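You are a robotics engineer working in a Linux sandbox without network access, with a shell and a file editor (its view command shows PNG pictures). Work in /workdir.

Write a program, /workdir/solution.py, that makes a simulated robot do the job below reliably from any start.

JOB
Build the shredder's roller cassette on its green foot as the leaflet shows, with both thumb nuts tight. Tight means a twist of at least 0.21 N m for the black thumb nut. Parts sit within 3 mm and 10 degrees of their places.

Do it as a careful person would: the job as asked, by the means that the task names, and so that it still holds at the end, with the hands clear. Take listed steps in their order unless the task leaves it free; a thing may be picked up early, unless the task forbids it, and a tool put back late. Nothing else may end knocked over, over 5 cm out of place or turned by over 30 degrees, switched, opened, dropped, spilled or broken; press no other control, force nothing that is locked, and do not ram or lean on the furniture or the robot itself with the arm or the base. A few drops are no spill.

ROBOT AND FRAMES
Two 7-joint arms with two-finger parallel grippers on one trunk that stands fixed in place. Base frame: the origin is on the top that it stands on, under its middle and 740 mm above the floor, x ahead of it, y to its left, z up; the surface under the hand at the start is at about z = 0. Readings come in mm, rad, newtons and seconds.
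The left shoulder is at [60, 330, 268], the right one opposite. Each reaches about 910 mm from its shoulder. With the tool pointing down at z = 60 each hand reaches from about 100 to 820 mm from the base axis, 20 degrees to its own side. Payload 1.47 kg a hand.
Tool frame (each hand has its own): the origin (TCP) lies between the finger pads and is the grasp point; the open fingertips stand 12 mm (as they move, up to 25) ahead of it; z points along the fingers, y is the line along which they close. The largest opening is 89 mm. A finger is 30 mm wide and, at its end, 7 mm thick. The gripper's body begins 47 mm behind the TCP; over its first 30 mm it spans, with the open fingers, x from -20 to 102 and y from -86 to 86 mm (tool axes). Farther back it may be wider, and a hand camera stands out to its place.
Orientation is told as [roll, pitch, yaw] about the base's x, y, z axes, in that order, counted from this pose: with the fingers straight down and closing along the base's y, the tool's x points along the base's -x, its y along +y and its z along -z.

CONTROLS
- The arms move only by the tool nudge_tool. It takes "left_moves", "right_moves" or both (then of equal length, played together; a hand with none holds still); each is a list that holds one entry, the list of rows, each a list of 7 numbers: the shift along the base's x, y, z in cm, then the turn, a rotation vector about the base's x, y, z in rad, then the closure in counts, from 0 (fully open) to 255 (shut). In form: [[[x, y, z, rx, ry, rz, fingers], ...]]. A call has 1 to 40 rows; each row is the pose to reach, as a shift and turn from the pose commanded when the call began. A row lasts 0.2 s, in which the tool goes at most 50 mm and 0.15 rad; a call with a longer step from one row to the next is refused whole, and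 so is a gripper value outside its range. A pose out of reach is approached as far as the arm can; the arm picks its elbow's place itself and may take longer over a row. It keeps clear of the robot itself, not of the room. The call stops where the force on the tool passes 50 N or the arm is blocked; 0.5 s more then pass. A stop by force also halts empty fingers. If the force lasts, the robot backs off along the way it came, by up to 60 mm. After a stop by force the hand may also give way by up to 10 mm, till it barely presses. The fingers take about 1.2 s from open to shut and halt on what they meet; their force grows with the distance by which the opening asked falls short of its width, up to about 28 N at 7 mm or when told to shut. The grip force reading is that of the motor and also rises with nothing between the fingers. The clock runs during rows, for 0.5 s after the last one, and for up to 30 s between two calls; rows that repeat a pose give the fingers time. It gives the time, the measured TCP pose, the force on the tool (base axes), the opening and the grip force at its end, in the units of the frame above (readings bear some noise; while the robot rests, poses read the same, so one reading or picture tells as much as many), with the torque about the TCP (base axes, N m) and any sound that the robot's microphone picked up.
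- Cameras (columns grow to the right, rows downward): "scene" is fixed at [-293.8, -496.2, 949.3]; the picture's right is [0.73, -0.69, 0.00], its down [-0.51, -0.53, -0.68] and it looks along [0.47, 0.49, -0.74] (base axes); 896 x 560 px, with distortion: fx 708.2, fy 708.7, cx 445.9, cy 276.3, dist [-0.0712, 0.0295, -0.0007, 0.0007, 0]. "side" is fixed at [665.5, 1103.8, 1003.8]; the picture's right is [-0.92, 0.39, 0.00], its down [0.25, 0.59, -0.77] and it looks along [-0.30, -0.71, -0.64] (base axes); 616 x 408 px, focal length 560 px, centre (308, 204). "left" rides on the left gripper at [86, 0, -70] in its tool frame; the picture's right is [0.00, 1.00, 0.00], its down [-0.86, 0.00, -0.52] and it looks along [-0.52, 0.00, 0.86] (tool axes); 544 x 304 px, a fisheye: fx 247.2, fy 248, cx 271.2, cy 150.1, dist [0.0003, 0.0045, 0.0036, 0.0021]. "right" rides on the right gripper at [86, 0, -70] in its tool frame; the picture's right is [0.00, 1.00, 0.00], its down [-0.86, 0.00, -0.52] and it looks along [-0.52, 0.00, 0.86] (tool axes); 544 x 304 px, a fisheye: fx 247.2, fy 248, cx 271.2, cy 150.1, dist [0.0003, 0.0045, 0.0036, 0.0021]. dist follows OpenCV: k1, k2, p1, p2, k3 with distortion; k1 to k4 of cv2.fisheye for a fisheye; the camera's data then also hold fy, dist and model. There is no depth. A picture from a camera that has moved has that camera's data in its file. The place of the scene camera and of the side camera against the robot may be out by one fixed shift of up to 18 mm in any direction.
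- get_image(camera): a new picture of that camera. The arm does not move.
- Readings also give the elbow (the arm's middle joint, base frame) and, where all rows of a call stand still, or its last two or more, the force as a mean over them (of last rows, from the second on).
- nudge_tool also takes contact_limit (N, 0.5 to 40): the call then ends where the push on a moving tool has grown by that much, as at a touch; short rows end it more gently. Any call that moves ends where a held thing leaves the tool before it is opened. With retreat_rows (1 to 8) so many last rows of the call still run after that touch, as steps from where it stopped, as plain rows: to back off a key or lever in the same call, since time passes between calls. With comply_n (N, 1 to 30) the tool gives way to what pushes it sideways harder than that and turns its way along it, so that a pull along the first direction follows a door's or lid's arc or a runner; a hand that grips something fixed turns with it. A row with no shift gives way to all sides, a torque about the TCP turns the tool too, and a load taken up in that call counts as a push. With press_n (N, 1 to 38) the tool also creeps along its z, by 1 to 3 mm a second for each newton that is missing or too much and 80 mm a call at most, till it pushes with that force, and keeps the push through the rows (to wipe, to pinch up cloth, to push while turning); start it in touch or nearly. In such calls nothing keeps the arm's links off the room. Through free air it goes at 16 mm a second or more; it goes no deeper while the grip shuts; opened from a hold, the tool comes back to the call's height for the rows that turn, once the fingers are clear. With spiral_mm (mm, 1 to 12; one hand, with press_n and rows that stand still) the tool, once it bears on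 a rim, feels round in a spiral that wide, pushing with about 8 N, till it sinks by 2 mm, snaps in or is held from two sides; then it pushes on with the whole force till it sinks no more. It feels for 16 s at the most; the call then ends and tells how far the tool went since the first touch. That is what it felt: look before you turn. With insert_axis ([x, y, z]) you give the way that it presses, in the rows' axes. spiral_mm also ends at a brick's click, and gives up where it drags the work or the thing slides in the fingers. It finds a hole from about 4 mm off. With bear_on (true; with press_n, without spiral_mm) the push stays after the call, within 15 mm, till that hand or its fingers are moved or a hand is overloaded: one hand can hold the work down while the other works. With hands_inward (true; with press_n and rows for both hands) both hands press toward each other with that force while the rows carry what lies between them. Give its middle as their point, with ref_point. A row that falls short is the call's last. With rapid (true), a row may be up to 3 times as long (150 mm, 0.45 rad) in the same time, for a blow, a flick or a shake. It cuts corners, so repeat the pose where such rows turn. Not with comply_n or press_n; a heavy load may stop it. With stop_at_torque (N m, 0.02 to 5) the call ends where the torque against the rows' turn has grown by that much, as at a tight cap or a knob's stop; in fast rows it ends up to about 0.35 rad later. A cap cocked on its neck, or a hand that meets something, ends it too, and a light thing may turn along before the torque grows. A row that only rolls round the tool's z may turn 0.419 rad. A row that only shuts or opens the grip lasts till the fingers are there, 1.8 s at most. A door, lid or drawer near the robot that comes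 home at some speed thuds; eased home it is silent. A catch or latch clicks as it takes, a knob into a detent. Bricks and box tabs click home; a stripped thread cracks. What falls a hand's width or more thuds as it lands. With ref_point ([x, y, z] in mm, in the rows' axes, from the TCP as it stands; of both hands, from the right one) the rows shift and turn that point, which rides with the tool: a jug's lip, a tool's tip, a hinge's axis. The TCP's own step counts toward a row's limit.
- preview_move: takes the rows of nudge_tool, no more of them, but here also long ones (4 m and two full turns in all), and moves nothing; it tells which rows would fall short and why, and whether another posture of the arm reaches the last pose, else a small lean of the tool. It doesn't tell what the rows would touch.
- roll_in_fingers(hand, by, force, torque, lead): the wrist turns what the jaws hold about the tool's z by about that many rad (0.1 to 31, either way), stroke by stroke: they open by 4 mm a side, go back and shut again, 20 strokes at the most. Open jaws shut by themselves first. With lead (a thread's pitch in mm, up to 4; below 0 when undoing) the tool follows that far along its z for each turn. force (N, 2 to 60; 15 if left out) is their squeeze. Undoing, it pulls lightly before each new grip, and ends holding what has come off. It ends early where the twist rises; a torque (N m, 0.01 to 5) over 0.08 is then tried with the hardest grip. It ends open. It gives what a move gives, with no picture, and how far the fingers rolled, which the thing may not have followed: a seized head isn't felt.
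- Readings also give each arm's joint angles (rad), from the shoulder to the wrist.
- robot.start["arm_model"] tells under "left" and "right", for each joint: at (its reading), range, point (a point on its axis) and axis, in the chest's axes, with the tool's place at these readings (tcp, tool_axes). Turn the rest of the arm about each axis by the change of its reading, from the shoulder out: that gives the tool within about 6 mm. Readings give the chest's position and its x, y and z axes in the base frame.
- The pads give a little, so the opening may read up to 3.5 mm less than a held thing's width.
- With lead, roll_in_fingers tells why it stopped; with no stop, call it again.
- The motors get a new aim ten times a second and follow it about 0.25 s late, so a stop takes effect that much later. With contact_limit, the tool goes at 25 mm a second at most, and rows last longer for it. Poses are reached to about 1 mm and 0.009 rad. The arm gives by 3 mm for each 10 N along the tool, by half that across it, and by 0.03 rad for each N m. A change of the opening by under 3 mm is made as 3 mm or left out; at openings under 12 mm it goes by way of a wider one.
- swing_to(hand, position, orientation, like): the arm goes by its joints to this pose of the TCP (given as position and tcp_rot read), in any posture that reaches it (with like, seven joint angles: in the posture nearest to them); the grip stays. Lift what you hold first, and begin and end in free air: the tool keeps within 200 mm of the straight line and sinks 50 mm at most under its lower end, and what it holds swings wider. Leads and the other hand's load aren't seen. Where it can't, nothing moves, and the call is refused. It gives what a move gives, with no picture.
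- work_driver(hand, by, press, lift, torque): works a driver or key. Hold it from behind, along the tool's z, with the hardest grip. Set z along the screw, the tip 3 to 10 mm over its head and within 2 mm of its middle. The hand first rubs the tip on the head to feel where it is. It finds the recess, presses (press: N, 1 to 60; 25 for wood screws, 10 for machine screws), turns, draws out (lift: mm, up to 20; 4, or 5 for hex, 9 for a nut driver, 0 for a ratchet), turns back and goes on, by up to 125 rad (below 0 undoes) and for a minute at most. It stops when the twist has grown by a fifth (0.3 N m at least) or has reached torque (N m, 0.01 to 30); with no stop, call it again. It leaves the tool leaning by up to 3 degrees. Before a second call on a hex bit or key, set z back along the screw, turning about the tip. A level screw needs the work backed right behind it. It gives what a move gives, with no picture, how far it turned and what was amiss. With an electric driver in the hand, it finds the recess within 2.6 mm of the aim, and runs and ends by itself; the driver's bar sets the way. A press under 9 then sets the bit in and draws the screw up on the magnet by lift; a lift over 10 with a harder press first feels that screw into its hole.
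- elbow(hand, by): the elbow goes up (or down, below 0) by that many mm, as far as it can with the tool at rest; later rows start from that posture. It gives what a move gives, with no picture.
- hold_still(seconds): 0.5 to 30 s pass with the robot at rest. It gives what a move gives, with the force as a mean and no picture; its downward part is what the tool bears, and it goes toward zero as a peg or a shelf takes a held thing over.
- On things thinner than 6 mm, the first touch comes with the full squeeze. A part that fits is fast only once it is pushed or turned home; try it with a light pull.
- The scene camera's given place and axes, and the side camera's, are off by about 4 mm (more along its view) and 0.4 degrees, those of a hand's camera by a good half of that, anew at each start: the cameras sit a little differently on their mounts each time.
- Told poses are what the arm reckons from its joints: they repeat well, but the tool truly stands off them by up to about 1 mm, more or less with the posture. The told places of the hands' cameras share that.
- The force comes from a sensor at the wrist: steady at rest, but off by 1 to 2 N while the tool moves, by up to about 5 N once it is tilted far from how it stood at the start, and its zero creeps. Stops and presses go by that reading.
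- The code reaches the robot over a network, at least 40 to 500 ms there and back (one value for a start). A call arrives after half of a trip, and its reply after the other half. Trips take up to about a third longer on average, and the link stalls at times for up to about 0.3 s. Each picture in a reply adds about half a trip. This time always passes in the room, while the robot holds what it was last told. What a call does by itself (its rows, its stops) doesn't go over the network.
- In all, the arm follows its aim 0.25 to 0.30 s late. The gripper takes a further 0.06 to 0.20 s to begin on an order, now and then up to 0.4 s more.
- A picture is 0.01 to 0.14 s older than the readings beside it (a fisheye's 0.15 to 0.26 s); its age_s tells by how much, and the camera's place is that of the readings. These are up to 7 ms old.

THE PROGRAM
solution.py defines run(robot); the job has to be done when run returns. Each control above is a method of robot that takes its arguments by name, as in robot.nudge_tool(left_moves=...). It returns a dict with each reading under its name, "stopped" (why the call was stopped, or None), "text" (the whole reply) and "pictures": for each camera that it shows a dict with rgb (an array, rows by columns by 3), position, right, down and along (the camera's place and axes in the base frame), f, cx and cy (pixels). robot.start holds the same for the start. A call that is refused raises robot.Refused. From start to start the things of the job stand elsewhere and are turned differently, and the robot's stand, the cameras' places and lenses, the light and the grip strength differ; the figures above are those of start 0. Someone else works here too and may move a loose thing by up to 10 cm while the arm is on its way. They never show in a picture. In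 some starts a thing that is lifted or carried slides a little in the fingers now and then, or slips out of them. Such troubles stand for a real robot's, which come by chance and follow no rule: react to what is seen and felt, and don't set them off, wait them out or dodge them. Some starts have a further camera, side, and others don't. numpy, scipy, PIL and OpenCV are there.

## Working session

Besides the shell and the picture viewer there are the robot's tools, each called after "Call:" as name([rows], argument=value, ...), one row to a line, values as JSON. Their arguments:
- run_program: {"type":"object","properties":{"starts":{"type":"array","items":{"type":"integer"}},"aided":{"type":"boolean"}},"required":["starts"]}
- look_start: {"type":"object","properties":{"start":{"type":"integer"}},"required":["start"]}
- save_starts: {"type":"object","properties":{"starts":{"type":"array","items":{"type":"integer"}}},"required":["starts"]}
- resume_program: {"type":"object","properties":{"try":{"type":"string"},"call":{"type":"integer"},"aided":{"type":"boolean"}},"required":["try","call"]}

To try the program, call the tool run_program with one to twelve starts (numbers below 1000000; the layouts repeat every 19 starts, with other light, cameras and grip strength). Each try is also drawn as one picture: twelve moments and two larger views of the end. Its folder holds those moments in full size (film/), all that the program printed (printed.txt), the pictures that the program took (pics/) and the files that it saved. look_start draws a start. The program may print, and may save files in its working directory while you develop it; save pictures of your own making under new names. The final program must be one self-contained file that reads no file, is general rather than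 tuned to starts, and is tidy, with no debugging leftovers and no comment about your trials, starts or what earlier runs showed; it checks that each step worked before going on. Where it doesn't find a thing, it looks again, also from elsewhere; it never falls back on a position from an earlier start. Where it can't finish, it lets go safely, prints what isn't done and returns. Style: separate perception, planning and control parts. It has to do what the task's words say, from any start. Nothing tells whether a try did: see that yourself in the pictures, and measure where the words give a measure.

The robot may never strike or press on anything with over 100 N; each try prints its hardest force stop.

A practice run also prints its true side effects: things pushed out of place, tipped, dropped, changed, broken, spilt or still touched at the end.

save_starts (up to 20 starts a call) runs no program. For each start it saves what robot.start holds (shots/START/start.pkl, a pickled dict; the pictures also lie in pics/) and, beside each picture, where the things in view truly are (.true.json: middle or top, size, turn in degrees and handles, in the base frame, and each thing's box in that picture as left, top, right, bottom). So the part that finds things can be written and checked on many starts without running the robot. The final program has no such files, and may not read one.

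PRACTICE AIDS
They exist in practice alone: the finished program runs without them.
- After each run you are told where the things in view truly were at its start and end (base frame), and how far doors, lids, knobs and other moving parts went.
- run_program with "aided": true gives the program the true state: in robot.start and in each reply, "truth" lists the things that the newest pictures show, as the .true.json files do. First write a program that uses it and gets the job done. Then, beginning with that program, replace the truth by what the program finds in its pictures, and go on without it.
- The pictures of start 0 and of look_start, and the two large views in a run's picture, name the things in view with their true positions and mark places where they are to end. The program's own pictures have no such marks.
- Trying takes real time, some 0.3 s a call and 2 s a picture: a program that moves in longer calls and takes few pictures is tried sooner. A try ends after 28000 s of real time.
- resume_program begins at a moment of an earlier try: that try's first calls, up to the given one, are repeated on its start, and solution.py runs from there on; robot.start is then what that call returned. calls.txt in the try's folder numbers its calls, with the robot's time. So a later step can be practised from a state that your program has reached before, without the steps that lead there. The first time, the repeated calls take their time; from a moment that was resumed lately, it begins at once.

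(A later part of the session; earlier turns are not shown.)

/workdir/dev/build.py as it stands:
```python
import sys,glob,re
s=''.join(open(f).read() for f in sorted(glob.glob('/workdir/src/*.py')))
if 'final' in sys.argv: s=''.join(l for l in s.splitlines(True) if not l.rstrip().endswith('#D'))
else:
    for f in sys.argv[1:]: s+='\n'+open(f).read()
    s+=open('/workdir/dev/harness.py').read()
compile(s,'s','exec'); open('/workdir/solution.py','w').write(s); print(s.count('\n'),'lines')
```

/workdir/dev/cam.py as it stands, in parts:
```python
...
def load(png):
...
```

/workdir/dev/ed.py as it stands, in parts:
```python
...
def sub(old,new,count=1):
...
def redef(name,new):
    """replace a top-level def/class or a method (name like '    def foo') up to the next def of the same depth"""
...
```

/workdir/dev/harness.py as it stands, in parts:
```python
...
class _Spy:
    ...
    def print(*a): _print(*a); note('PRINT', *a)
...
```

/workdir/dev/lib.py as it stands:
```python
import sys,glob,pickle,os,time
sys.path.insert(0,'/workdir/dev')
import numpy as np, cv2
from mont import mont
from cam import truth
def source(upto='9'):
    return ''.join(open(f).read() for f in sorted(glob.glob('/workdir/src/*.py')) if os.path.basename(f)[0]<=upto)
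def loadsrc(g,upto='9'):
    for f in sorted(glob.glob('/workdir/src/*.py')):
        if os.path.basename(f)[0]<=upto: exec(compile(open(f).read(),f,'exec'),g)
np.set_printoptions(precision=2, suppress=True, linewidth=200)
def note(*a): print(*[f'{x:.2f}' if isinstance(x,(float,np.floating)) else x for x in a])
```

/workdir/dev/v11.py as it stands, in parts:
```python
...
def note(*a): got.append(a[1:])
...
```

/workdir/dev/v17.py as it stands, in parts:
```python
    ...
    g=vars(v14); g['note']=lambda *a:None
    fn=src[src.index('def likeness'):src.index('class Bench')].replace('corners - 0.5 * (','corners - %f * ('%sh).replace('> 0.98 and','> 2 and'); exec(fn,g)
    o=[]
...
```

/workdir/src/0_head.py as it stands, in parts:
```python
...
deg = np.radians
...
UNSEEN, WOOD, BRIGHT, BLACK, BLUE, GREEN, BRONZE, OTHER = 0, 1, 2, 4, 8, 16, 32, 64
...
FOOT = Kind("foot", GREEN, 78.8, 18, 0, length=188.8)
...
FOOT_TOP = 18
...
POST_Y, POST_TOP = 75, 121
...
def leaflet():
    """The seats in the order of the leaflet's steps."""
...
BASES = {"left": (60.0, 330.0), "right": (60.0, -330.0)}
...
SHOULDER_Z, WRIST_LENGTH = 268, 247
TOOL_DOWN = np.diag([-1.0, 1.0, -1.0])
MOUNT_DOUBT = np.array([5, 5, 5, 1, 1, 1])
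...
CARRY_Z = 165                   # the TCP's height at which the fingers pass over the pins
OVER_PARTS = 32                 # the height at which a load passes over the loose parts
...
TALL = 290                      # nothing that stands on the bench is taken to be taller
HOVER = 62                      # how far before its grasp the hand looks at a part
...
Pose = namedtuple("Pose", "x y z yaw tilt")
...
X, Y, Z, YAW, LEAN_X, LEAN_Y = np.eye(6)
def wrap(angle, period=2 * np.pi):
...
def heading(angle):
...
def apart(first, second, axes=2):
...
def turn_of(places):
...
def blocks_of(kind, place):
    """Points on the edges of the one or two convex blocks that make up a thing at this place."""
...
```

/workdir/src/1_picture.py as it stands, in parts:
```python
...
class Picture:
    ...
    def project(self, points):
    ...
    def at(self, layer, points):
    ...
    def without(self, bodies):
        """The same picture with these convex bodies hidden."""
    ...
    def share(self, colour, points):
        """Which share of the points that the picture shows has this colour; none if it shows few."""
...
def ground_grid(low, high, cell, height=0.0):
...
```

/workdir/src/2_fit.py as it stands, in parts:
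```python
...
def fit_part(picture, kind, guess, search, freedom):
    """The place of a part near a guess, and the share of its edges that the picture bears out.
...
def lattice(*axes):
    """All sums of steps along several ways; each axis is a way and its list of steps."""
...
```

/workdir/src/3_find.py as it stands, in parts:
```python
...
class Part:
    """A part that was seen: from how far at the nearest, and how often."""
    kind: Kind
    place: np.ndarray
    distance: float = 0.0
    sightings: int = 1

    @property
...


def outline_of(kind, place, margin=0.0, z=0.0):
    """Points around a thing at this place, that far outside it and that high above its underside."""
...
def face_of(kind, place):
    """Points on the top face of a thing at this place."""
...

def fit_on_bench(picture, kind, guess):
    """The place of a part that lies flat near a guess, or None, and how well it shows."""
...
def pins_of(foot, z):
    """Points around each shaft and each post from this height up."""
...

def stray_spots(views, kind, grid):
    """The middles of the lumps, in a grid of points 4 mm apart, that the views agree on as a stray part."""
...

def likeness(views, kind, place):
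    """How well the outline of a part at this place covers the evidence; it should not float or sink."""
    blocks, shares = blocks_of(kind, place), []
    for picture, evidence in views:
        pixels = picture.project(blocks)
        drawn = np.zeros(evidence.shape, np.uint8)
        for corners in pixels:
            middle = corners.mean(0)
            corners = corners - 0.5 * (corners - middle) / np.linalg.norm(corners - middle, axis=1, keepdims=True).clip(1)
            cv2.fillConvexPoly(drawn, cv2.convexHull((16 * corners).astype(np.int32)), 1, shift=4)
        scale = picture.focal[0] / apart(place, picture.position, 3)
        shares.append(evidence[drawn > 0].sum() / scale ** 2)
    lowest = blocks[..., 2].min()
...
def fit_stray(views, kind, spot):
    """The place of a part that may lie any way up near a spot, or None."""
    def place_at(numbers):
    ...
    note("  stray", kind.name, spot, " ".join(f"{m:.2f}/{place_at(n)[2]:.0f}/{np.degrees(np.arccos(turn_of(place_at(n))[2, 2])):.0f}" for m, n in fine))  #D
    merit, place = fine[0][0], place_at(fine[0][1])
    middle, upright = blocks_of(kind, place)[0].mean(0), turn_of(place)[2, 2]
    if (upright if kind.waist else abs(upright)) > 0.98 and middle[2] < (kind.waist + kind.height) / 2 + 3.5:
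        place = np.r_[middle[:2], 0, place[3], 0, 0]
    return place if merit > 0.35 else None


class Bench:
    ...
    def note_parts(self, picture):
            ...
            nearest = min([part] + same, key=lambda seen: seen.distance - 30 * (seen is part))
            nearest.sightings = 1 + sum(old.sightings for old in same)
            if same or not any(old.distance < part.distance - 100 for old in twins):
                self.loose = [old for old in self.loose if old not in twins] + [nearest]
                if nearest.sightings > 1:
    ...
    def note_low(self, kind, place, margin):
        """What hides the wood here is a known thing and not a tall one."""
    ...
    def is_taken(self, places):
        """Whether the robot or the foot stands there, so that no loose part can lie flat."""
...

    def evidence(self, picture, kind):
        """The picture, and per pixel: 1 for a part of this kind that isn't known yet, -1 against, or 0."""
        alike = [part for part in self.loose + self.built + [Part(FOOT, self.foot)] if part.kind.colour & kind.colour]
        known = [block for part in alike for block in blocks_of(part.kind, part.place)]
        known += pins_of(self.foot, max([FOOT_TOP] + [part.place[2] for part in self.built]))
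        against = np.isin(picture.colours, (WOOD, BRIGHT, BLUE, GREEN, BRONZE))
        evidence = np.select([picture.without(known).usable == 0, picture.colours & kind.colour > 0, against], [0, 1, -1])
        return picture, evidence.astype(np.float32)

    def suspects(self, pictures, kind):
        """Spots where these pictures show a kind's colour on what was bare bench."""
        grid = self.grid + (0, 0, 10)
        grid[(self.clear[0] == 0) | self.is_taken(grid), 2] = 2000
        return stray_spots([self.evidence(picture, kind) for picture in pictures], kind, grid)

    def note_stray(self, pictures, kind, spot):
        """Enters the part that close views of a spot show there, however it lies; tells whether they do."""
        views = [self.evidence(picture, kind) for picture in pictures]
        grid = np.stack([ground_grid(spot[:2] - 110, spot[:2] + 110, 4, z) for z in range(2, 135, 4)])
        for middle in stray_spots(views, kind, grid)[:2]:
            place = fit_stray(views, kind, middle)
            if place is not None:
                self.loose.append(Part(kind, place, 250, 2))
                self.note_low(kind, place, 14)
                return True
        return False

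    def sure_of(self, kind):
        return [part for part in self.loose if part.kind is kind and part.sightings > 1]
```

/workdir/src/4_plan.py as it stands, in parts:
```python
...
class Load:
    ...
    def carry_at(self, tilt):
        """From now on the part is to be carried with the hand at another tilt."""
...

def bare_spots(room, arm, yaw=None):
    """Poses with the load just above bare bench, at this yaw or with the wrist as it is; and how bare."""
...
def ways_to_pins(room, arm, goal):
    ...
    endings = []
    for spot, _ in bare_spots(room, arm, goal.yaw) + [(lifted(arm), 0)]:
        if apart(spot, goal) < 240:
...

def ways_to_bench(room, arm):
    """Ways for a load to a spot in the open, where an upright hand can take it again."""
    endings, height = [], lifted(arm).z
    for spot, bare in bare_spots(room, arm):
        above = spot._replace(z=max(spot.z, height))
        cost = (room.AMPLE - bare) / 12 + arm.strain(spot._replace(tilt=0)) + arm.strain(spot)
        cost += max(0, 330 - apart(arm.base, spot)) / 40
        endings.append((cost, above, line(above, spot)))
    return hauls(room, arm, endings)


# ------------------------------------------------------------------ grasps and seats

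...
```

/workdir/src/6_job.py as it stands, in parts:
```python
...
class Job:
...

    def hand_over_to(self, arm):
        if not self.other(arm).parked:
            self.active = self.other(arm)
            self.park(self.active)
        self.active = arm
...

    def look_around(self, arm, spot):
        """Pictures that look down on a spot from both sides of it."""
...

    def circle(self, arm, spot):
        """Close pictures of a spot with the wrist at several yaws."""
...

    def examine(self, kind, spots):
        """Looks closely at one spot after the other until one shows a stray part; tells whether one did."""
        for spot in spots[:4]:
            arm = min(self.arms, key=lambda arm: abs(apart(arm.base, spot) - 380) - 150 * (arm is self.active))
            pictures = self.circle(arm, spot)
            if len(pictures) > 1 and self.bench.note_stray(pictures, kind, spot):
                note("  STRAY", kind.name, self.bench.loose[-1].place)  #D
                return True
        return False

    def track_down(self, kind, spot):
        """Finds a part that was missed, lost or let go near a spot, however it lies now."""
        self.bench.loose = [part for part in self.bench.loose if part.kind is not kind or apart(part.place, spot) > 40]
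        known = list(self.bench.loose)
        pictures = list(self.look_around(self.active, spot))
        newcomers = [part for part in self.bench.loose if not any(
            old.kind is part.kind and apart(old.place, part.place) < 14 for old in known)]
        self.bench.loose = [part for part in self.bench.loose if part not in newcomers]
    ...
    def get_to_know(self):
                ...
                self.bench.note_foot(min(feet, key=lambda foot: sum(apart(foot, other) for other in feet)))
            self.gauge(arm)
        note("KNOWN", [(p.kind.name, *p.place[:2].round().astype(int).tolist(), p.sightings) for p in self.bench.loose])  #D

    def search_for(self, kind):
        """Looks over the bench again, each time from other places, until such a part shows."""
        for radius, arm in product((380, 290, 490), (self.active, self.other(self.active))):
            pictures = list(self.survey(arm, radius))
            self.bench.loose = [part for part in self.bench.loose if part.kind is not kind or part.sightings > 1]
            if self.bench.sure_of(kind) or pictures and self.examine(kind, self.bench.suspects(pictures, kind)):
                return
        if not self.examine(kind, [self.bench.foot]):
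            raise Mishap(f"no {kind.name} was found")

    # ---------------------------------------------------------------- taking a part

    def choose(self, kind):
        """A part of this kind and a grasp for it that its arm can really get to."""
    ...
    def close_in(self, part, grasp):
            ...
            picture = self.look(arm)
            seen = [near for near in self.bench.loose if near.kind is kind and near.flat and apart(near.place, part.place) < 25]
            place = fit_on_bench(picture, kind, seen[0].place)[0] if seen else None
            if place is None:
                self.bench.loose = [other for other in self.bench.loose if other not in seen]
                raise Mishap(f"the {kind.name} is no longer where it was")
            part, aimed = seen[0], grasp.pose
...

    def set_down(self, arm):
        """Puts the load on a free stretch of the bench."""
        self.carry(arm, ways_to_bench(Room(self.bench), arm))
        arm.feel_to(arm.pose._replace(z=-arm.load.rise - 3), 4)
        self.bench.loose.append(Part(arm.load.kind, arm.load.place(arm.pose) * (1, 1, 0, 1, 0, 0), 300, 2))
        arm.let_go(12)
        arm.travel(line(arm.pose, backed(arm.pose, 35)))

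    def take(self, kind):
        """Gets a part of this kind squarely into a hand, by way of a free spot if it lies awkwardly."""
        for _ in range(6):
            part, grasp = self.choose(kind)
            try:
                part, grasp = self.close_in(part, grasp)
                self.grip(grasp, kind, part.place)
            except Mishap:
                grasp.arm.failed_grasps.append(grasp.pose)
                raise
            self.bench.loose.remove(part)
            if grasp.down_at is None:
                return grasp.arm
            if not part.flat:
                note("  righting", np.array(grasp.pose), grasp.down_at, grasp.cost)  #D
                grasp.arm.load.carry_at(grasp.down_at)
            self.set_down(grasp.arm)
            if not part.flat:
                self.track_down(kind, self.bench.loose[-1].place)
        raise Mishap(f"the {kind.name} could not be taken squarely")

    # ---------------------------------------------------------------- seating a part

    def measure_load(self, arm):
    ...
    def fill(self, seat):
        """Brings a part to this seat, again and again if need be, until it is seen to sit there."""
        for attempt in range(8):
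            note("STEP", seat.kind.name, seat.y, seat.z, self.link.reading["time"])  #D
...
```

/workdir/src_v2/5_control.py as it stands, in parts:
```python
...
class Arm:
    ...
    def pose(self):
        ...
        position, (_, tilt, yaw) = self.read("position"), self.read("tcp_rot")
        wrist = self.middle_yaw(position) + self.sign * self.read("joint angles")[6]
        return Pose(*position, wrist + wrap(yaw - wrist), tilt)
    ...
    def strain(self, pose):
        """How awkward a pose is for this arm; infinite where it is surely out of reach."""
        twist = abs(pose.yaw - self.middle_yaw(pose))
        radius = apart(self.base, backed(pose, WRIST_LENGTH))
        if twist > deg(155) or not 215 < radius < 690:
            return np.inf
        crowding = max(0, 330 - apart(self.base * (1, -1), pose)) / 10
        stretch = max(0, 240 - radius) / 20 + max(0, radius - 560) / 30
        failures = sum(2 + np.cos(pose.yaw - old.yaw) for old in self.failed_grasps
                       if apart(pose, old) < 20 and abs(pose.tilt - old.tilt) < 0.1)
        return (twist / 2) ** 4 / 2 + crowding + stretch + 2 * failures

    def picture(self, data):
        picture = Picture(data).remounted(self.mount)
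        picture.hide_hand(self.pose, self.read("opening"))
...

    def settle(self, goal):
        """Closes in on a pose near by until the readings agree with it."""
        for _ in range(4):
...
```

View /workdir/tmp/a.png

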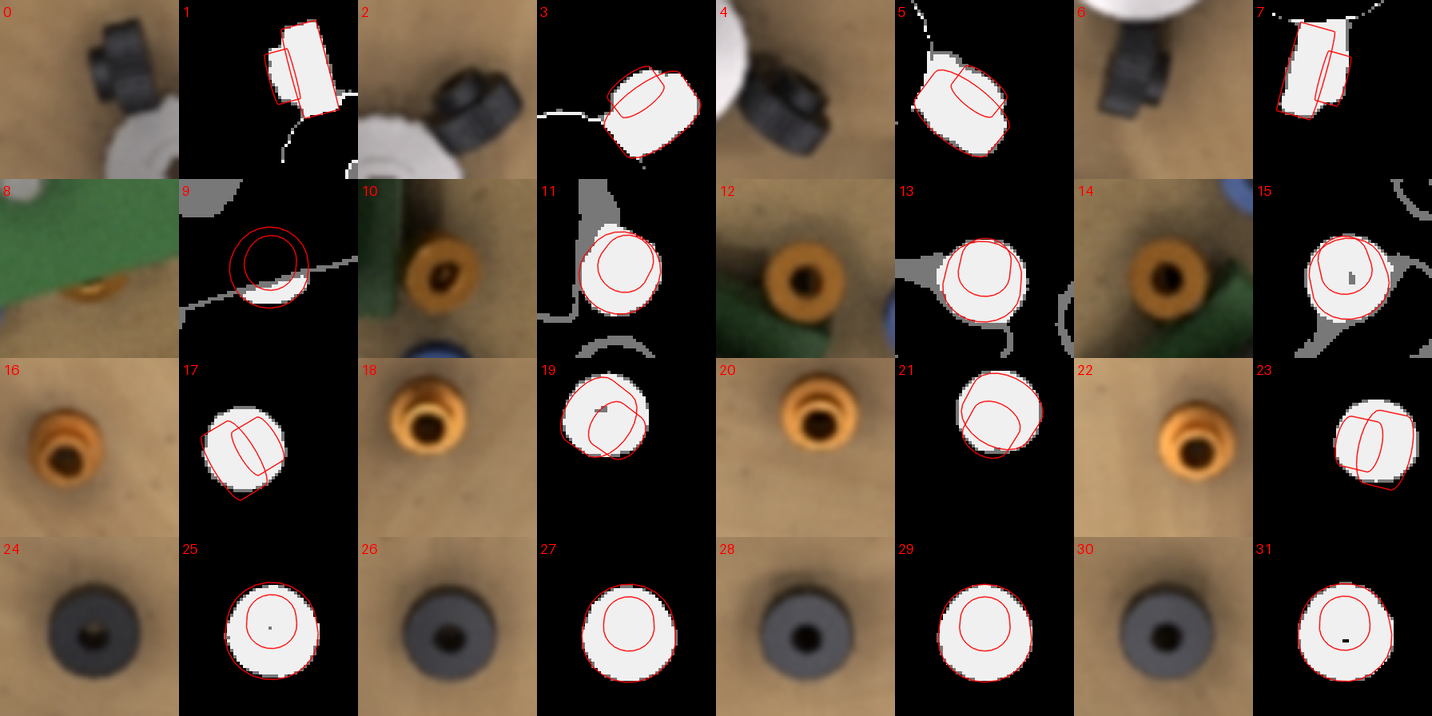

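```bash
cd /workdir/dev && python3 - <<'E'
import pickle
d=pickle.load(open('/workdir/runs/031_start6/shots.pkl','rb')); m=d['start']['arm_model']['left']
print([j['range'] for j in (m['joints'] if isinstance(m,dict) and 'joints' in m else m)] if True else 0)
E
cat > e6.py <<'E'
from ed import *
sub('''    """A part that was seen: from how far at the nearest, and how often."""
    kind: Kind
    place: np.ndarray
    distance: float = 0.0
    sightings: int = 1
''','''    """A part that was seen: from how far at the nearest, how often, and whether it is certain how it lies."""
    kind: Kind
    place: np.ndarray
    distance: float = 0.0
    sightings: int = 1
    certain: bool = False
''')
redef('def stray_spots','''
def stray_spots(views, kind, grid, least):
    """The middles of the lumps, in a grid of points 4 mm apart, that get so many votes as a stray part."""
    votes = np.array([picture.at(evidence, grid) for picture, evidence in views])
    lumps, count = ndimage.label((votes.sum(0) >= least) & (votes.min(0) > -1))
    spots = []
    for lump in (lumps == index for index in range(1, count + 1)):
        if 16 * len(np.unique(grid[lump][:, :2], axis=0)) > 6 * kind.width:
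            weights = 4 ** votes.sum(0)[lump]
            spots.append((weights.sum(), np.average(grid[lump], 0, weights)))
    return [middle for _, middle in sorted(spots, key=lambda spot: -spot[0])]
''')
redef('def likeness','''
def likeness(views, kind, place):
    """How well the outline of a part at this place covers the evidence; it should not float or sink."""
    blocks, areas = blocks_of(kind, place), []
    for picture, evidence in views:
        drawn = np.zeros(evidence.shape, np.uint8)
        for corners in picture.project(blocks):
            cv2.fillConvexPoly(drawn, cv2.convexHull((16 * corners).astype(np.int32)), 1, shift=4)
        areas.append(evidence[drawn > 0].sum() * (apart(place, picture.position, 3) / picture.focal[0]) ** 2)
    lowest, full = blocks[..., 2].min(), kind.width * (kind.length or 0.8 * kind.width)
    return np.mean(areas) / full + 0.05 * min(lowest, 0) - 0.004 * min(lowest, 12)
''')
sub('''    merit, place = fine[0][0], place_at(fine[0][1])
    middle, upright = blocks_of(kind, place)[0].mean(0), turn_of(place)[2, 2]
    if (upright if kind.waist else abs(upright)) > 0.98 and middle[2] < (kind.waist + kind.height) / 2 + 3.5:
        place = np.r_[middle[:2], 0, place[3], 0, 0]
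    return place if merit > 0.35 else None
''','''    return place_at(fine[0][1]) if fine[0][0] > 0.35 else None


def flat_if_seen_so(pictures, kind, place):
    """The place flat on the bench near this one if the edges in all views agree on that, or else this one."""
    guess = np.r_[blocks_of(kind, place)[0].mean(0)[:2], 0, place[3], 0, 0]
    places, agreements = zip(*(fit_flat(picture, kind, guess) for picture in pictures))
    middle = np.median(places, axis=0)
    note("  flat?", np.array(agreements), np.array([apart(seen, middle) for seen in places]))  #D
    if np.mean(agreements) > 0.72 and np.mean([apart(seen, middle) for seen in places]) < 1.2:
        return places[np.argmax(agreements)]
    return place
''')
redef('def fit_on_bench','''
def fit_flat(picture, kind, guess):
    steps = np.arange(-6, 6.1, 1.5)
    turns = deg(np.arange(-30, 30, 4)) if kind.hexagon else deg([-3, 0, 3]) if kind.length else [0]
    return fit_part(picture, kind, guess, lattice((X, steps), (Y, steps), (YAW, turns)),
                    np.array([5 * X, 5 * Y, 0.1 * YAW]))


def fit_on_bench(picture, kind, guess):
    """The place of a part that lies flat near a guess, or None, and how well it shows."""
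    place, agreement = fit_flat(picture, kind, guess)
    if (agreement < 0.55 or picture.share(kind.colour, face_of(kind, place)) < 0.6
            or picture.share(WOOD, outline_of(kind, place, 12, kind.height / 2)) < 0.45):
        return None, 0.0
    return place, agreement
''')
sub('''            nearest.sightings = 1 + sum(old.sightings for old in same)
''','''            nearest.sightings = 1 + sum(old.sightings for old in same)
            nearest.certain = any(old.certain for old in same)
''')
redef('    def evidence','''
    def evidence(self, picture, kind):
        """The picture, and per pixel: 1 for a part of this kind that isn't known yet, down to -1 for bare wood."""
        known = [part for part in self.loose if part.certain] + self.built + [Part(FOOT, self.foot)]
        alike = [block for part in known if part.kind.colour & kind.colour for block in blocks_of(part.kind, part.place)]
        alike += pins_of(self.foot, max([FOOT_TOP] + [part.place[2] for part in self.built]))
        colours = picture.colours * picture.without(alike).usable
        rules = [colours & kind.colour > 0, colours == WOOD, np.isin(colours, (BRIGHT, BLUE, GREEN, BRONZE))]
        return picture, np.select(rules, [1, -1, -0.4]).astype(np.float32)
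''')
redef('    def suspects','''
    def suspects(self, pictures, kind):
        """Spots where these pictures show a kind's colour on what was bare bench."""
        grid = self.grid + (0, 0, 10)
        grid[(self.clear[0] == 0) | self.is_taken(grid), 2] = 2000
        return stray_spots([self.evidence(picture, kind) for picture in pictures], kind, grid, 0.5) if pictures else []
''')
redef('    def note_stray','''
    def note_stray(self, pictures, kind, spot):
        """Enters the part that close views of a spot show there, however it lies; tells whether they do."""
        views = [self.evidence(picture, kind) for picture in pictures]
        grid = np.stack([ground_grid(spot[:2] - 110, spot[:2] + 110, 4, z) for z in range(2, 135, 4)])
        for middle in stray_spots(views, kind, grid, 1.5)[:2]:
            place = fit_stray(views, kind, middle)
            if place is not None:
                part = Part(kind, flat_if_seen_so(pictures, kind, place), 250, 2, certain=True)
                self.loose = [old for old in self.loose if old.certain or apart(old.place, middle) > 25] + [part]
                self.note_low(kind, part.place, 14)
                return True
        return False

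    def forget(self, kind, spot):
        self.loose = [part for part in self.loose if part.kind is not kind or apart(part.place, spot) > 25]
''')
redef('    def sure_of','''
    def parts(self, kind, certain=True):
        return [part for part in self.loose if part.kind is kind and part.certain == certain]
''')
E
python3 e6.py; grep -n "sure_of" ../src/*.py
```

```text
../src/6_job.py:149:            if self.bench.sure_of(kind) or pictures and self.examine(kind, self.bench.suspects(pictures, kind)):
../src/6_job.py:158:        if not self.bench.sure_of(kind):
../src/6_job.py:160:        rooms = [(part, Room(self.bench, without=part)) for part in self.bench.sure_of(kind)]Traceback (most recent call last):
  File "<stdin>", line 3, in <module>
TypeError: string indices must be integers, not 'str'
```

```bash
cd /workdir/dev && python3 - <<'E'
import pickle
d=pickle.load(open('/workdir/runs/031_start6/shots.pkl','rb')); m=d['start']['arm_model']['left']
print(str(m)[:1100])
E
cat > e7.py <<'E'
from ed import *
sub('''        known = [part for part in self.loose if part.certain] + self.built + [Part(FOOT, self.foot)]
        alike = [block for part in known if part.kind.colour & kind.colour for block in blocks_of(part.kind, part.place)]
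''','''        known = [part for part in self.loose if part.certain or part.kind is not kind and part.sightings > 1]
        alike = [block for part in known + self.built + [Part(FOOT, self.foot)]
                 if part.kind.colour | kind.colour in (kind.colour, BLACK | BRIGHT)
                 for block in blocks_of(part.kind, part.place)]
''')
redef('    def look_around','''
    def nearest_arm(self, spot):
        """The arm that gets to a spot most easily, with the other one out of its way."""
        arm = min(self.arms, key=lambda arm: abs(apart(arm.base, spot) - 380) - 100 * (arm is self.active))
        self.hand_over_to(arm)
        return arm

    def look_around(self, spot):
        """Pictures that look down on a spot from both sides of it."""
        arm = self.nearest_arm(spot)
        bearing, radius = polar(arm.base, spot)
        for side in (-0.15, 0.15):
            for z, nearer in product((260, 345), (0, 70, 140)):
                if self.try_going(arm, arm.lookout(bearing + side, np.clip(radius, 290, 560) - nearer, z, 0.1)):
                    yield self.look(arm)
                    break
''')
redef('    def circle','''
    def circle(self, spot):
        """Close pictures of a spot with the wrist at several yaws."""
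        arm = self.nearest_arm(spot)
        bearing, radius = polar(arm.base, spot)
        above = arm.base + np.clip(radius, 220, 660) * heading(bearing)
        return [arm.look() for twist in deg([60, 130, 200, 270])
                if self.try_going(arm, Pose(*above, CARRY_Z + 10, bearing + arm.sign * twist, 0), margin=10)]
''')
redef('    def examine','''
    def examine(self, kind, spots):
        """Looks closely at one spot after the other until one shows a stray part; tells whether one did."""
        for spot in spots[:4]:
            pictures = self.circle(spot)
            if len(pictures) > 1 and self.bench.note_stray(pictures, kind, spot):
                note("  STRAY", kind.name, self.bench.loose[-1].place)  #D
                return True
        return False
''')
redef('    def track_down','''
    def track_down(self, kind, spot):
        """Finds a part that was missed, lost or let go near a spot, however it lies now."""
        spots = self.bench.suspects(list(self.look_around(spot)), kind)
        spots += [self.bench.foot] if apart(spot, self.bench.foot) < 220 else []
        self.examine(kind, sorted(spots, key=lambda near: apart(near, spot) + 150 * (near is self.bench.foot)))
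''')
sub('''            self.gauge(arm)
''','''            self.gauge(arm)
        for part in self.bench.loose:
            part.certain = part.sightings > 1
''')
redef('    def search_for','''
    def search_for(self, kind):
        """Looks over the bench again, each time from other places, until one more such part shows."""
        if self.examine(kind, [part.place for part in self.bench.parts(kind, certain=False) if part.sightings > 1]):
            return
        for radius, arm in product((380, 290, 490), (self.active, self.other(self.active))):
            if self.examine(kind, self.bench.suspects(list(self.survey(arm, radius)), kind)):
                return
        self.examine(kind, [self.bench.foot])
''')
redef('    def choose','''
    def best_choice(self, kind):
        """A part of this kind and a grasp for it that its arm can really get to, or None. Strays come first."""
        rooms = [(part, Room(self.bench, without=part)) for part in self.bench.parts(kind)]
        for _ in range(12):
            options = [(grasp.cost + 1.5 * (arm is not self.active) + 40 * part.flat, part, grasp)
                       for (part, room), arm in product(rooms, self.arms) if (grasp := best_grasp(room, arm, part))]
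            if not options:
                break
            _, part, grasp = min(options, key=lambda option: option[0])
            self.hand_over_to(grasp.arm)
            if self.can_go(grasp.arm, [*route(Room(self.bench), grasp.arm, backed(grasp.pose, HOVER)), grasp.pose]):
                return part, grasp
            grasp.arm.failed_grasps.append(grasp.pose)
            note("  unreachable", grasp.arm.side, np.array(grasp.pose))  #D
        return None

    def choose(self, kind):
        """The best choice; failing that, after a search; and last, feeling into unseen ground like the leaflet."""
        choice = self.best_choice(kind)
        if choice is None:
            self.search_for(kind)
            choice = self.best_choice(kind)
        if choice is None:
            for part in self.bench.parts(kind):
                self.bench.note_low(kind, part.place, 70)
            choice = self.best_choice(kind)
        if choice is None:
            raise Mishap(f"no {kind.name} is in sight and in reach")
        return choice
''')
sub('''            seen = [near for near in self.bench.loose if near.kind is kind and near.flat and apart(near.place, part.place) < 25]
            place = fit_on_bench(picture, kind, seen[0].place)[0] if seen else None
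            if place is None:
                self.bench.loose = [other for other in self.bench.loose if other not in seen]
''','''            seen = [near for near in self.bench.parts(kind) if near.flat and apart(near.place, part.place) < 14]
            place = fit_on_bench(picture, kind, seen[0].place)[0] if seen else None
            if place is None:
''')
redef('    def set_down','''
    def set_down(self, arm):
        """Puts the load on a free stretch of the bench, and gives the part as it should lie there."""
        self.carry(arm, ways_to_bench(Room(self.bench), arm))
        arm.feel_to(arm.pose._replace(z=-arm.load.rise - 3), 4)
        part = Part(arm.load.kind, arm.load.place(arm.pose) * (1, 1, 0, 1, 0, 0), 300, 2)
        self.bench.loose.append(part)
        arm.let_go(12)
        arm.travel(line(arm.pose, backed(arm.pose, 35)))
        return part
''')
redef('    def take','''
    def take(self, kind):
        """Gets a part of this kind squarely into a hand, by way of a free spot if it lies awkwardly."""
        for _ in range(6):
            part, grasp = self.choose(kind)
            try:
                part, grasp = self.close_in(part, grasp)
                self.grip(grasp, kind, part.place)
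            except Mishap:
                grasp.arm.failed_grasps.append(grasp.pose)
                self.bench.doubt(kind, part.place)
                raise
            self.bench.loose.remove(part)
            if grasp.down_at is None:
                return grasp.arm
            if part.flat:
                self.set_down(grasp.arm).certain = True
            else:
                note("  righting", np.array(grasp.pose), grasp.down_at, grasp.cost)  #D
                grasp.arm.load.carry_at(grasp.down_at)
                self.track_down(kind, self.set_down(grasp.arm).place)
        raise Mishap(f"the {kind.name} could not be taken squarely")
''')
redef('    def forget','''
    def doubt(self, kind, spot):
        """It is no longer certain how a part at this spot lies, or that it is there."""
        for part in self.parts(kind):
            part.certain = apart(part.place, spot) > 20
''')
sub("for attempt in range(8):","for attempt in range(10):")
sub('''        stretch = max(0, 240 - radius) / 20 + max(0, radius - 560) / 30
        failures = sum(2 + np.cos(pose.yaw - old.yaw) for old in self.failed_grasps
                       if apart(pose, old) < 20 and abs(pose.tilt - old.tilt) < 0.1)
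        return (twist / 2) ** 4 / 2 + crowding + stretch + 2 * failures
''','''        stretch = max(0, 240 - radius) / 20 + max(0, radius - 560) / 30
        forearm_slant = radius / 1200 + wrist.z / 340 - 0.63
        straightening = 25 * max(0, 0.2 + pose.tilt * np.cos(twist) - forearm_slant)
        failures = sum(2 + np.cos(pose.yaw - old.yaw) for old in self.failed_grasps
                       if apart(pose, old) < 20 and abs(pose.tilt - old.tilt) < 0.1)
        return (twist / 2) ** 4 / 2 + crowding + stretch + straightening + 2 * failures
''')
sub('''        """How awkward a pose is for this arm; infinite where it is surely out of reach."""
        twist = abs(pose.yaw - self.middle_yaw(pose))
        radius = apart(self.base, backed(pose, WRIST_LENGTH))
''','''        """How awkward a pose is for this arm; infinite where it is out of reach. A straight wrist may flip."""
        wrist = backed(pose, WRIST_LENGTH)
        twist, radius = abs(pose.yaw - self.middle_yaw(pose)), apart(self.base, wrist)
''')
sub('''self.sign * self.read("joint angles")[6]''','''self.sign * self.read("joint angles")[[4, 6]].sum()''')
redef('def bare_spots','''
def bare_spots(room, arm, yaw_at):
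    """Poses with the load just above bare bench, at the yaw given for each bearing; and how bare it is there."""
    spots = [arm.wound(Pose(*arm.base + radius * heading(bearing), OVER_PARTS - arm.load.rise, yaw_at(bearing),
                            arm.load.tilt))
             for bearing, radius in product(deg(np.arange(-100, 101, 5)), range(260, 640, 25))]
    return [(spot, bare) for spot, bare in zip(spots, room.bareness(arm.load.kind, arm.load.place(spots)))
            if bare > 10 and arm.strain(spot) < np.inf]
''')
sub("bare_spots(room, arm, goal.yaw)","bare_spots(room, arm, lambda bearing: goal.yaw)")
redef('def ways_to_bench','''
def ways_to_bench(room, arm):
    """Ways for a load to a spot in the open, where an upright hand can take it again."""
    endings, start = [], lifted(arm)
    for turn in (0, -1.5, 1.5):
        twist = start.yaw - polar(arm.base, start)[0] + turn
        for spot, bare in bare_spots(room, arm, partial(np.add, twist)):
            above = spot._replace(z=max(spot.z, start.z))
            cost = (room.AMPLE - bare) / 12 + arm.strain(spot._replace(tilt=0)) + arm.strain(spot) + abs(turn)
            endings.append((cost + max(0, 330 - apart(arm.base, spot)) / 40, above, line(above, spot)))
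    return hauls(room, arm, endings)
''')
E
python3 e7.py; cat > v18.py <<'E'
from lib import *
loadsrc(globals(),'0')
for side in BASES:
    e=[]
    for run in sorted(glob.glob('/workdir/runs/027_*'))+sorted(glob.glob('/workdir/runs/031_*')):
        d=pickle.load(open(run+'/shots.pkl','rb')); s=1 if side=='left' else -1
        for c in d['calls']:
            q=c[side+'_joint angles']; r=c[side+'_tcp_rot']; p=c[side+'_position']; mid=np.arctan2(p[1]-BASES[side][1],p[0]-BASES[side][0])+s*np.pi
            e.append([wrap(r[2]-mid-s*q[6]),wrap(r[2]-mid-s*(q[6]+q[4])),wrap(r[2]-mid-s*(q[6]-q[4]))])
    print(side,np.percentile(abs(np.array(e)),[50,99,100],axis=0).T)
E
python3 v18.py
```

```text
{'at': [0.66497, -0.27821, -0.03142, 1.9511, -0.00803, 1.46747, -2.50594], 'range': [[-3.05433, 3.05433], [-2.02458, 2.05949], [-3.05433, 3.05433], [-0.05236, 3.15905], [-3.05433, 3.05433], [-1.65806, 3.10669], [-3.05433, 3.05433]], 'point': [[60.0, 330.0, 0.0], [60.0, 330.0, 0.0], [-3.3, 379.6, 281.8], [37.4, 349.8, 296.2], [318.3, 143.3, 338.3], [318.3, 143.3, 338.3], [379.5, 98.1, 241.4]], 'axis': [[0.0, 0.0, -1.0], [0.6171, 0.7869, 0.0], [0.2161, -0.1694, -0.9616], [0.5931, 0.8051, -0.0086], [-0.8004, 0.5907, 0.1022], [0.5938, 0.8047, -0.0007], [-0.0004, 0.0011, 1.0]], 'slides': [False, False, False, False, False, False, False], 'tcp': [379.6, 97.9, 91.6], 'tool_axes': [[-1.0, 0.0, -0.0004], [0.0, 1.0, -0.0011], [0.0004, -0.0011, -1.0]]}
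left [[0.12 2.57 2.66]
 [0.02 0.38 0.72]
 [0.25 2.07 2.9 ]]
right [[0.31 0.99 2.05]
 [0.04 0.3  0.62]
 [0.63 2.16 3.04]]
```

```bash
cd /workdir/dev && python3 - <<'E'
from ed import *
sub('''            options = [(grasp.cost + 1.5 * (arm is not self.active) + 40 * part.flat, part, grasp)
                       for (part, room), arm in product(rooms, self.arms) if (grasp := best_grasp(room, arm, part))]
''','''            failed = [pose for arm in self.arms for pose in arm.failed_grasps]
            options = [(grasp.cost + 1.5 * (arm is not self.active)
                        + (40 if part.flat else 20 * sum(apart(pose, part.place) < 40 for pose in failed)), part, grasp)
                       for (part, room), arm in product(rooms, self.arms) if (grasp := best_grasp(room, arm, part))]
''')
E
cat > x_flip.py <<'E'
def _build(self):
    arm = self.arms[0]; r = self.link.robot
    for a in self.arms: list(self.survey(a, 400)) if a is arm else None
    def show(tag): note(tag, np.array(arm.pose), arm.read('joint angles'), self.link.reading['time'])
    def swing(goal, like):
        try: note('  swing', self.link.call('swing_to', hand=arm.side, position=list(map(float, goal[:3])), orientation=[0.0, float(goal.tilt), float(wrap(goal.yaw))], like=list(map(float, like))))
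        except Mishap as m: note('  ', m)
    def flipped():
        q = arm.read('joint angles'); return q + np.array([0, 0, 0, 0, -np.pi * np.sign(q[4]), -2 * q[5], -np.pi * np.sign(q[6])])
    for z, tilt, tw in ((330, 0.1, 0.9), (300, 0.6, 0.9), (300, 0.9, 0.6)):
        g = arm.lookout(0.2, 400, z, tilt); g = g._replace(yaw=g.yaw + tw)
        try: self.go(arm, g)
        except Mishap as m: note(m)
        show('before'); swing(arm.pose, flipped()); show('after')
        if abs(arm.read('joint angles')[4]) > 1.9:
            try: self.go(arm, arm.lookout(0.2, 400, 200, 0))
            except Mishap as m: note(m)
            show('moved'); swing(arm.lookout(0.2, 380, 400, 0.1), [-0.2, -0.3, 0, 1.9, 0, 1.4, 0]); show('back')
    # torque stop in free air
    for aim in (0.22, 0.1):
        self.go(arm, arm.lookout(0.0, 400, 200, 0)); note('free twist', aim, arm.twist(1.9, 0.05, stop_at_torque=aim))
Job.build = _build
E
cd .. && python3 dev/build.py dev/x_flip.py
```

```text
1798 lines
```

Call:
run_program(starts=[6], aided=true)

```text
start 6: the program ran to its end; ended at 136 s after 47 calls; force stops 0; side effects: none; picture: runs/032_start6/film.png
truly, at the start (base frame, mm): cream gear middle [475.0, 154.0, 6.0], turned -90.0 degrees; cream gear middle [275.0, 199.0, 6.0], turned 132.0 degrees; black gear cover middle [234.0, -235.0, 4.0], turned 51.0 degrees; ribbed steel ring middle [186.0, 308.0, 6.0], turned -166.0 degrees; blue spacer middle [565.0, -234.0, 6.0], turned -116.0 degrees; ribbed steel ring middle [158.0, 27.0, 6.0], turned -97.0 degrees; blue spacer middle [435.0, -14.0, 6.0], turned 9.0 degrees; ribbed steel ring middle [370.0, 220.0, 6.0], turned -85.0 degrees; blue spacer middle [506.0, -60.0, 6.0], turned 18.0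 degrees; ribbed steel ring middle [568.0, 410.0, 6.0], turned 112.0 degrees; blue spacer middle [239.0, -19.0, 6.0], turned -4.0 degrees; ribbed steel ring middle [389.0, 373.0, 6.0], turned 66.0 degrees; blue spacer middle [562.0, -302.0, 6.0], turned 146.0 degrees; green end plate middle [429.0, -159.0, 5.0], turned -98.0 degrees; bronze bush middle [302.0, 372.0, 9.0], turned 130.0 degrees; bronze bush middle [179.0, 432.0, 9.0], turned 111.0 degrees
truly, at the end (base frame, mm): cream gear middle [475.0, 154.0, 6.0], turned -90.0 degrees; cream gear middle [275.0, 199.0, 6.0], turned 132.0 degrees; black gear cover middle [234.0, -235.0, 4.0], turned 51.0 degrees; ribbed steel ring middle [186.0, 308.0, 6.0], turned -166.0 degrees; blue spacer middle [565.0, -234.0, 6.0], turned -116.0 degrees; ribbed steel ring middle [158.0, 27.0, 6.0], turned -97.0 degrees; blue spacer middle [435.0, -14.0, 6.0], turned 9.0 degrees; ribbed steel ring middle [370.0, 220.0, 6.0], turned -85.0 degrees; blue spacer middle [506.0, -60.0, 6.0], turned 18.0 degrees; ribbed steel ring middle [568.0, 410.0, 6.0], turned 112.0 degrees; blue spacer middle [239.0, -19.0, 6.0], turned -4.0 degrees; ribbed steel ring middle [389.0, 373.0, 6.0], turned 66.0 degrees; blue spacer middle [562.0, -302.0, 6.0], turned 146.0 degrees; green end plate middle [429.0, -159.0, 5.0], turned -98.0 degrees; bronze bush middle [302.0, 372.0, 9.0], turned 130.0 degrees; bronze bush middle [179.0, 432.0, 9.0], turned 111.0 degrees
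The cassette is built and both thumb nuts are tight.
sim 136 s, real 107 s, cpu 11 s, 47 calls, 8 pics
```

```bash
cd /workdir && grep -v "pic \|truth" runs/032_start6/log.txt | cut -c1-260
```

```text
  parked right True [ 277.6 -641.5]
before [451.5  409.5  329.8    4.24   0.1 ] [-1.01 -0.44  0.69  2.09  0.21  1.33  0.7 ] 50.80
  swing None
after [451.1  409.7  330.2   -2.04   0.1 ] [-2.36 -0.47  1.77  1.51 -2.73 -1.45 -2.62] 57.00
moved [452.4  409.1  199.8    3.34   0.  ] [-2.37 -0.95  1.51  1.85 -2.18 -1.46  2.27] 67.20
  swing None
back [432.9  405.6  400.1    3.34   0.1 ] [-0.2  -0.39 -0.    1.95 -0.01  1.48  0.  ] 72.10
before [451.3  408.9  300.1    4.24   0.6 ] [-0.53 -0.57  0.5   2.46 -0.32  0.9   1.2 ] 75.10
  swing None
after [451.1  408.9  300.4    4.24   0.6 ] [-0.28  0.01  0.49  1.95  2.48 -1.1  -1.55] 79.50
moved [452.   409.8  199.6    3.34   0.  ] [-0.62  0.33  0.54  1.75  2.95 -1.11 -2.97] 82.70
  swing None
back [432.3  405.6  400.1    3.35   0.1 ] [-0.2  -0.39 -0.    1.96 -0.    1.47  0.01] 87.70
before [452.1  408.8  299.9    3.93   0.9 ] [-0.64 -0.84  0.61  2.77 -0.33  0.41  1.  ] 90.70
  swing None
after [452.   408.4  300.     3.93   0.9 ] [-0.94 -0.47  1.05  2.27  2.59 -0.61 -1.8 ] 94.90
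moved [452.   410.3  200.1    3.34  -0.  ] [-0.61  0.33  0.52  1.75  2.96 -1.11 -2.97] 97.90
  swing None
back [432.2  405.6  400.5    3.34   0.1 ] [-0.2  -0.39 -0.    1.96 -0.    1.47  0.  ] 102.90
free twist 0.22 False
free twist 0.10 False
PRINT The cassette is built and both thumb nuts are tight.
  parked left True [277.9 641.2]
PRINT sim 136 s, real 107 s, cpu 11 s, 47 calls, 8 pics
```

```bash
cd /workdir/dev && python3 - <<'E'
from ed import *
sub('''    def hand_over_to(self, arm):
''','''    def hand_over_to(self, arm):
        """Makes this arm the one at work, with the other one out of its way."""
        self.active.unflip()
''')
sub('''    def settle(self, goal):
''','''    def unflip(self):
        """Swings a wrist that has flipped over back into its usual posture, high above the foot."""
        if abs(self.read("joint angles")[4]) > 2:
            self.follow(line(self.pose, raised(self.pose, TALL)))
            bearing = polar(self.base, self.foot)[0]
            goal = self.lookout(bearing, 330, 400, 0.1)
            note("  UNFLIP", np.array(self.pose), self.read("joint angles"))  #D
            if self.pose.z > POST_TOP + 100:
                self.link.call("swing_to", hand=self.side, position=[*map(float, goal[:3])],
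                               orientation=[0, goal.tilt, float(wrap(goal.yaw))], like=[-float(bearing), *USUAL_JOINTS])

    def settle(self, goal):
''')
sub('''TOOL_DOWN = ''','''USUAL_JOINTS = (-0.4, 0, 2, 0, 1.5, 0)
TOOL_DOWN = ''')
sub('''        if abs(self.read("joint angles")[4]) > 2:
''','''        if abs(self.read("joint angles")[4]) > 2 and self.foot is not None:
''')
E
python3 - <<'E'
import pickle,numpy as np
d=pickle.load(open('/workdir/runs/031_start6/shots.pkl','rb'))
for side in ('left','right'):
    for c in d['calls'][3:60:9]: print(side,np.round(c[side+'_position']),np.round(c[side+'_tcp_rot'],2),c[side+'_joint angles'])
E
cd /workdir
```

```text
left [316. 636. 345.] [ 0.    0.66 -2.27] [-0.857, -0.752, -0.016, 2.613, -0.017, 0.625, 0.01]
left [333.  52. 175.] [-0.    0.   -2.36] [-0.527, -0.609, 1.204, 2.374, 0.639, 1.112, 1.063]
left [279. 642. 400.] [ 0.    0.1  -2.18] [-1.121, -0.389, 0.12, 1.951, 0.054, 1.477, -0.049]
left [278. 642. 400.] [ 0.    0.1  -2.18] [-1.159, -0.391, 0.148, 1.951, 0.066, 1.478, -0.061]
left [278. 642. 400.] [ 0.    0.1  -2.18] [-1.159, -0.391, 0.148, 1.951, 0.066, 1.478, -0.061]
left [278. 642. 400.] [ 0.    0.1  -2.18] [-1.157, -0.391, 0.148, 1.951, 0.066, 1.478, -0.061]
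left [278. 642. 400.] [ 0.    0.1  -2.18] [-1.157, -0.391, 0.147, 1.951, 0.066, 1.478, -0.059]
right [ 278. -641.  400.] [-0.    0.1   2.19] [-0.166, -0.492, -0.571, 1.948, -0.283, 1.518, 0.264]
right [ 278. -641.  400.] [-0.    0.1   2.18] [-0.166, -0.492, -0.569, 1.946, -0.283, 1.518, 0.264]
right [290.  -2. 345.] [ 0.    0.65 -2.18] [0.703, -0.764, 0.22, 2.599, 0.297, 0.656, -0.223]
right [330.  70. 156.] [ 0.    0.   -1.57] [0.895, 0.122, 0.082, 2.11, -0.01, 0.906, -0.593]
right [ 427. -428.  345.] [0.   0.1  2.88] [0.485, -0.517, -0.567, 2.126, -0.298, 1.372, 0.272]
right [396. -89. 158.] [ 0.    0.   -1.66] [1.237, -0.119, -0.607, 2.363, -0.084, 0.873, -0.794]
right [ 428. -155.   86.] [ 0.    0.   -1.71] [1.229, 0.047, -0.78, 2.461, 0.052, 0.648, -1.021]
```

```bash
cd /workdir/dev && python3 - <<'E'
from ed import *
sub('''orientation=[0, goal.tilt, float(wrap(goal.yaw))], like=[-float(bearing), *USUAL_JOINTS])''','''orientation=[0, goal.tilt, float(wrap(goal.yaw))],
                               like=[-self.sign * float(bearing), *USUAL_JOINTS])''')
E
cat > x_d2.py <<'E'
_leaflet = leaflet
def leaflet(): s = _leaflet(); return s[:7] + s[13:]
DROPS = {'end plate': 0}
E
cd .. && python3 dev/build.py dev/x_drop.py dev/x_d2.py && python3 -m pyflakes solution.py 2>/dev/null | head
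```

```text
1831 lines
```

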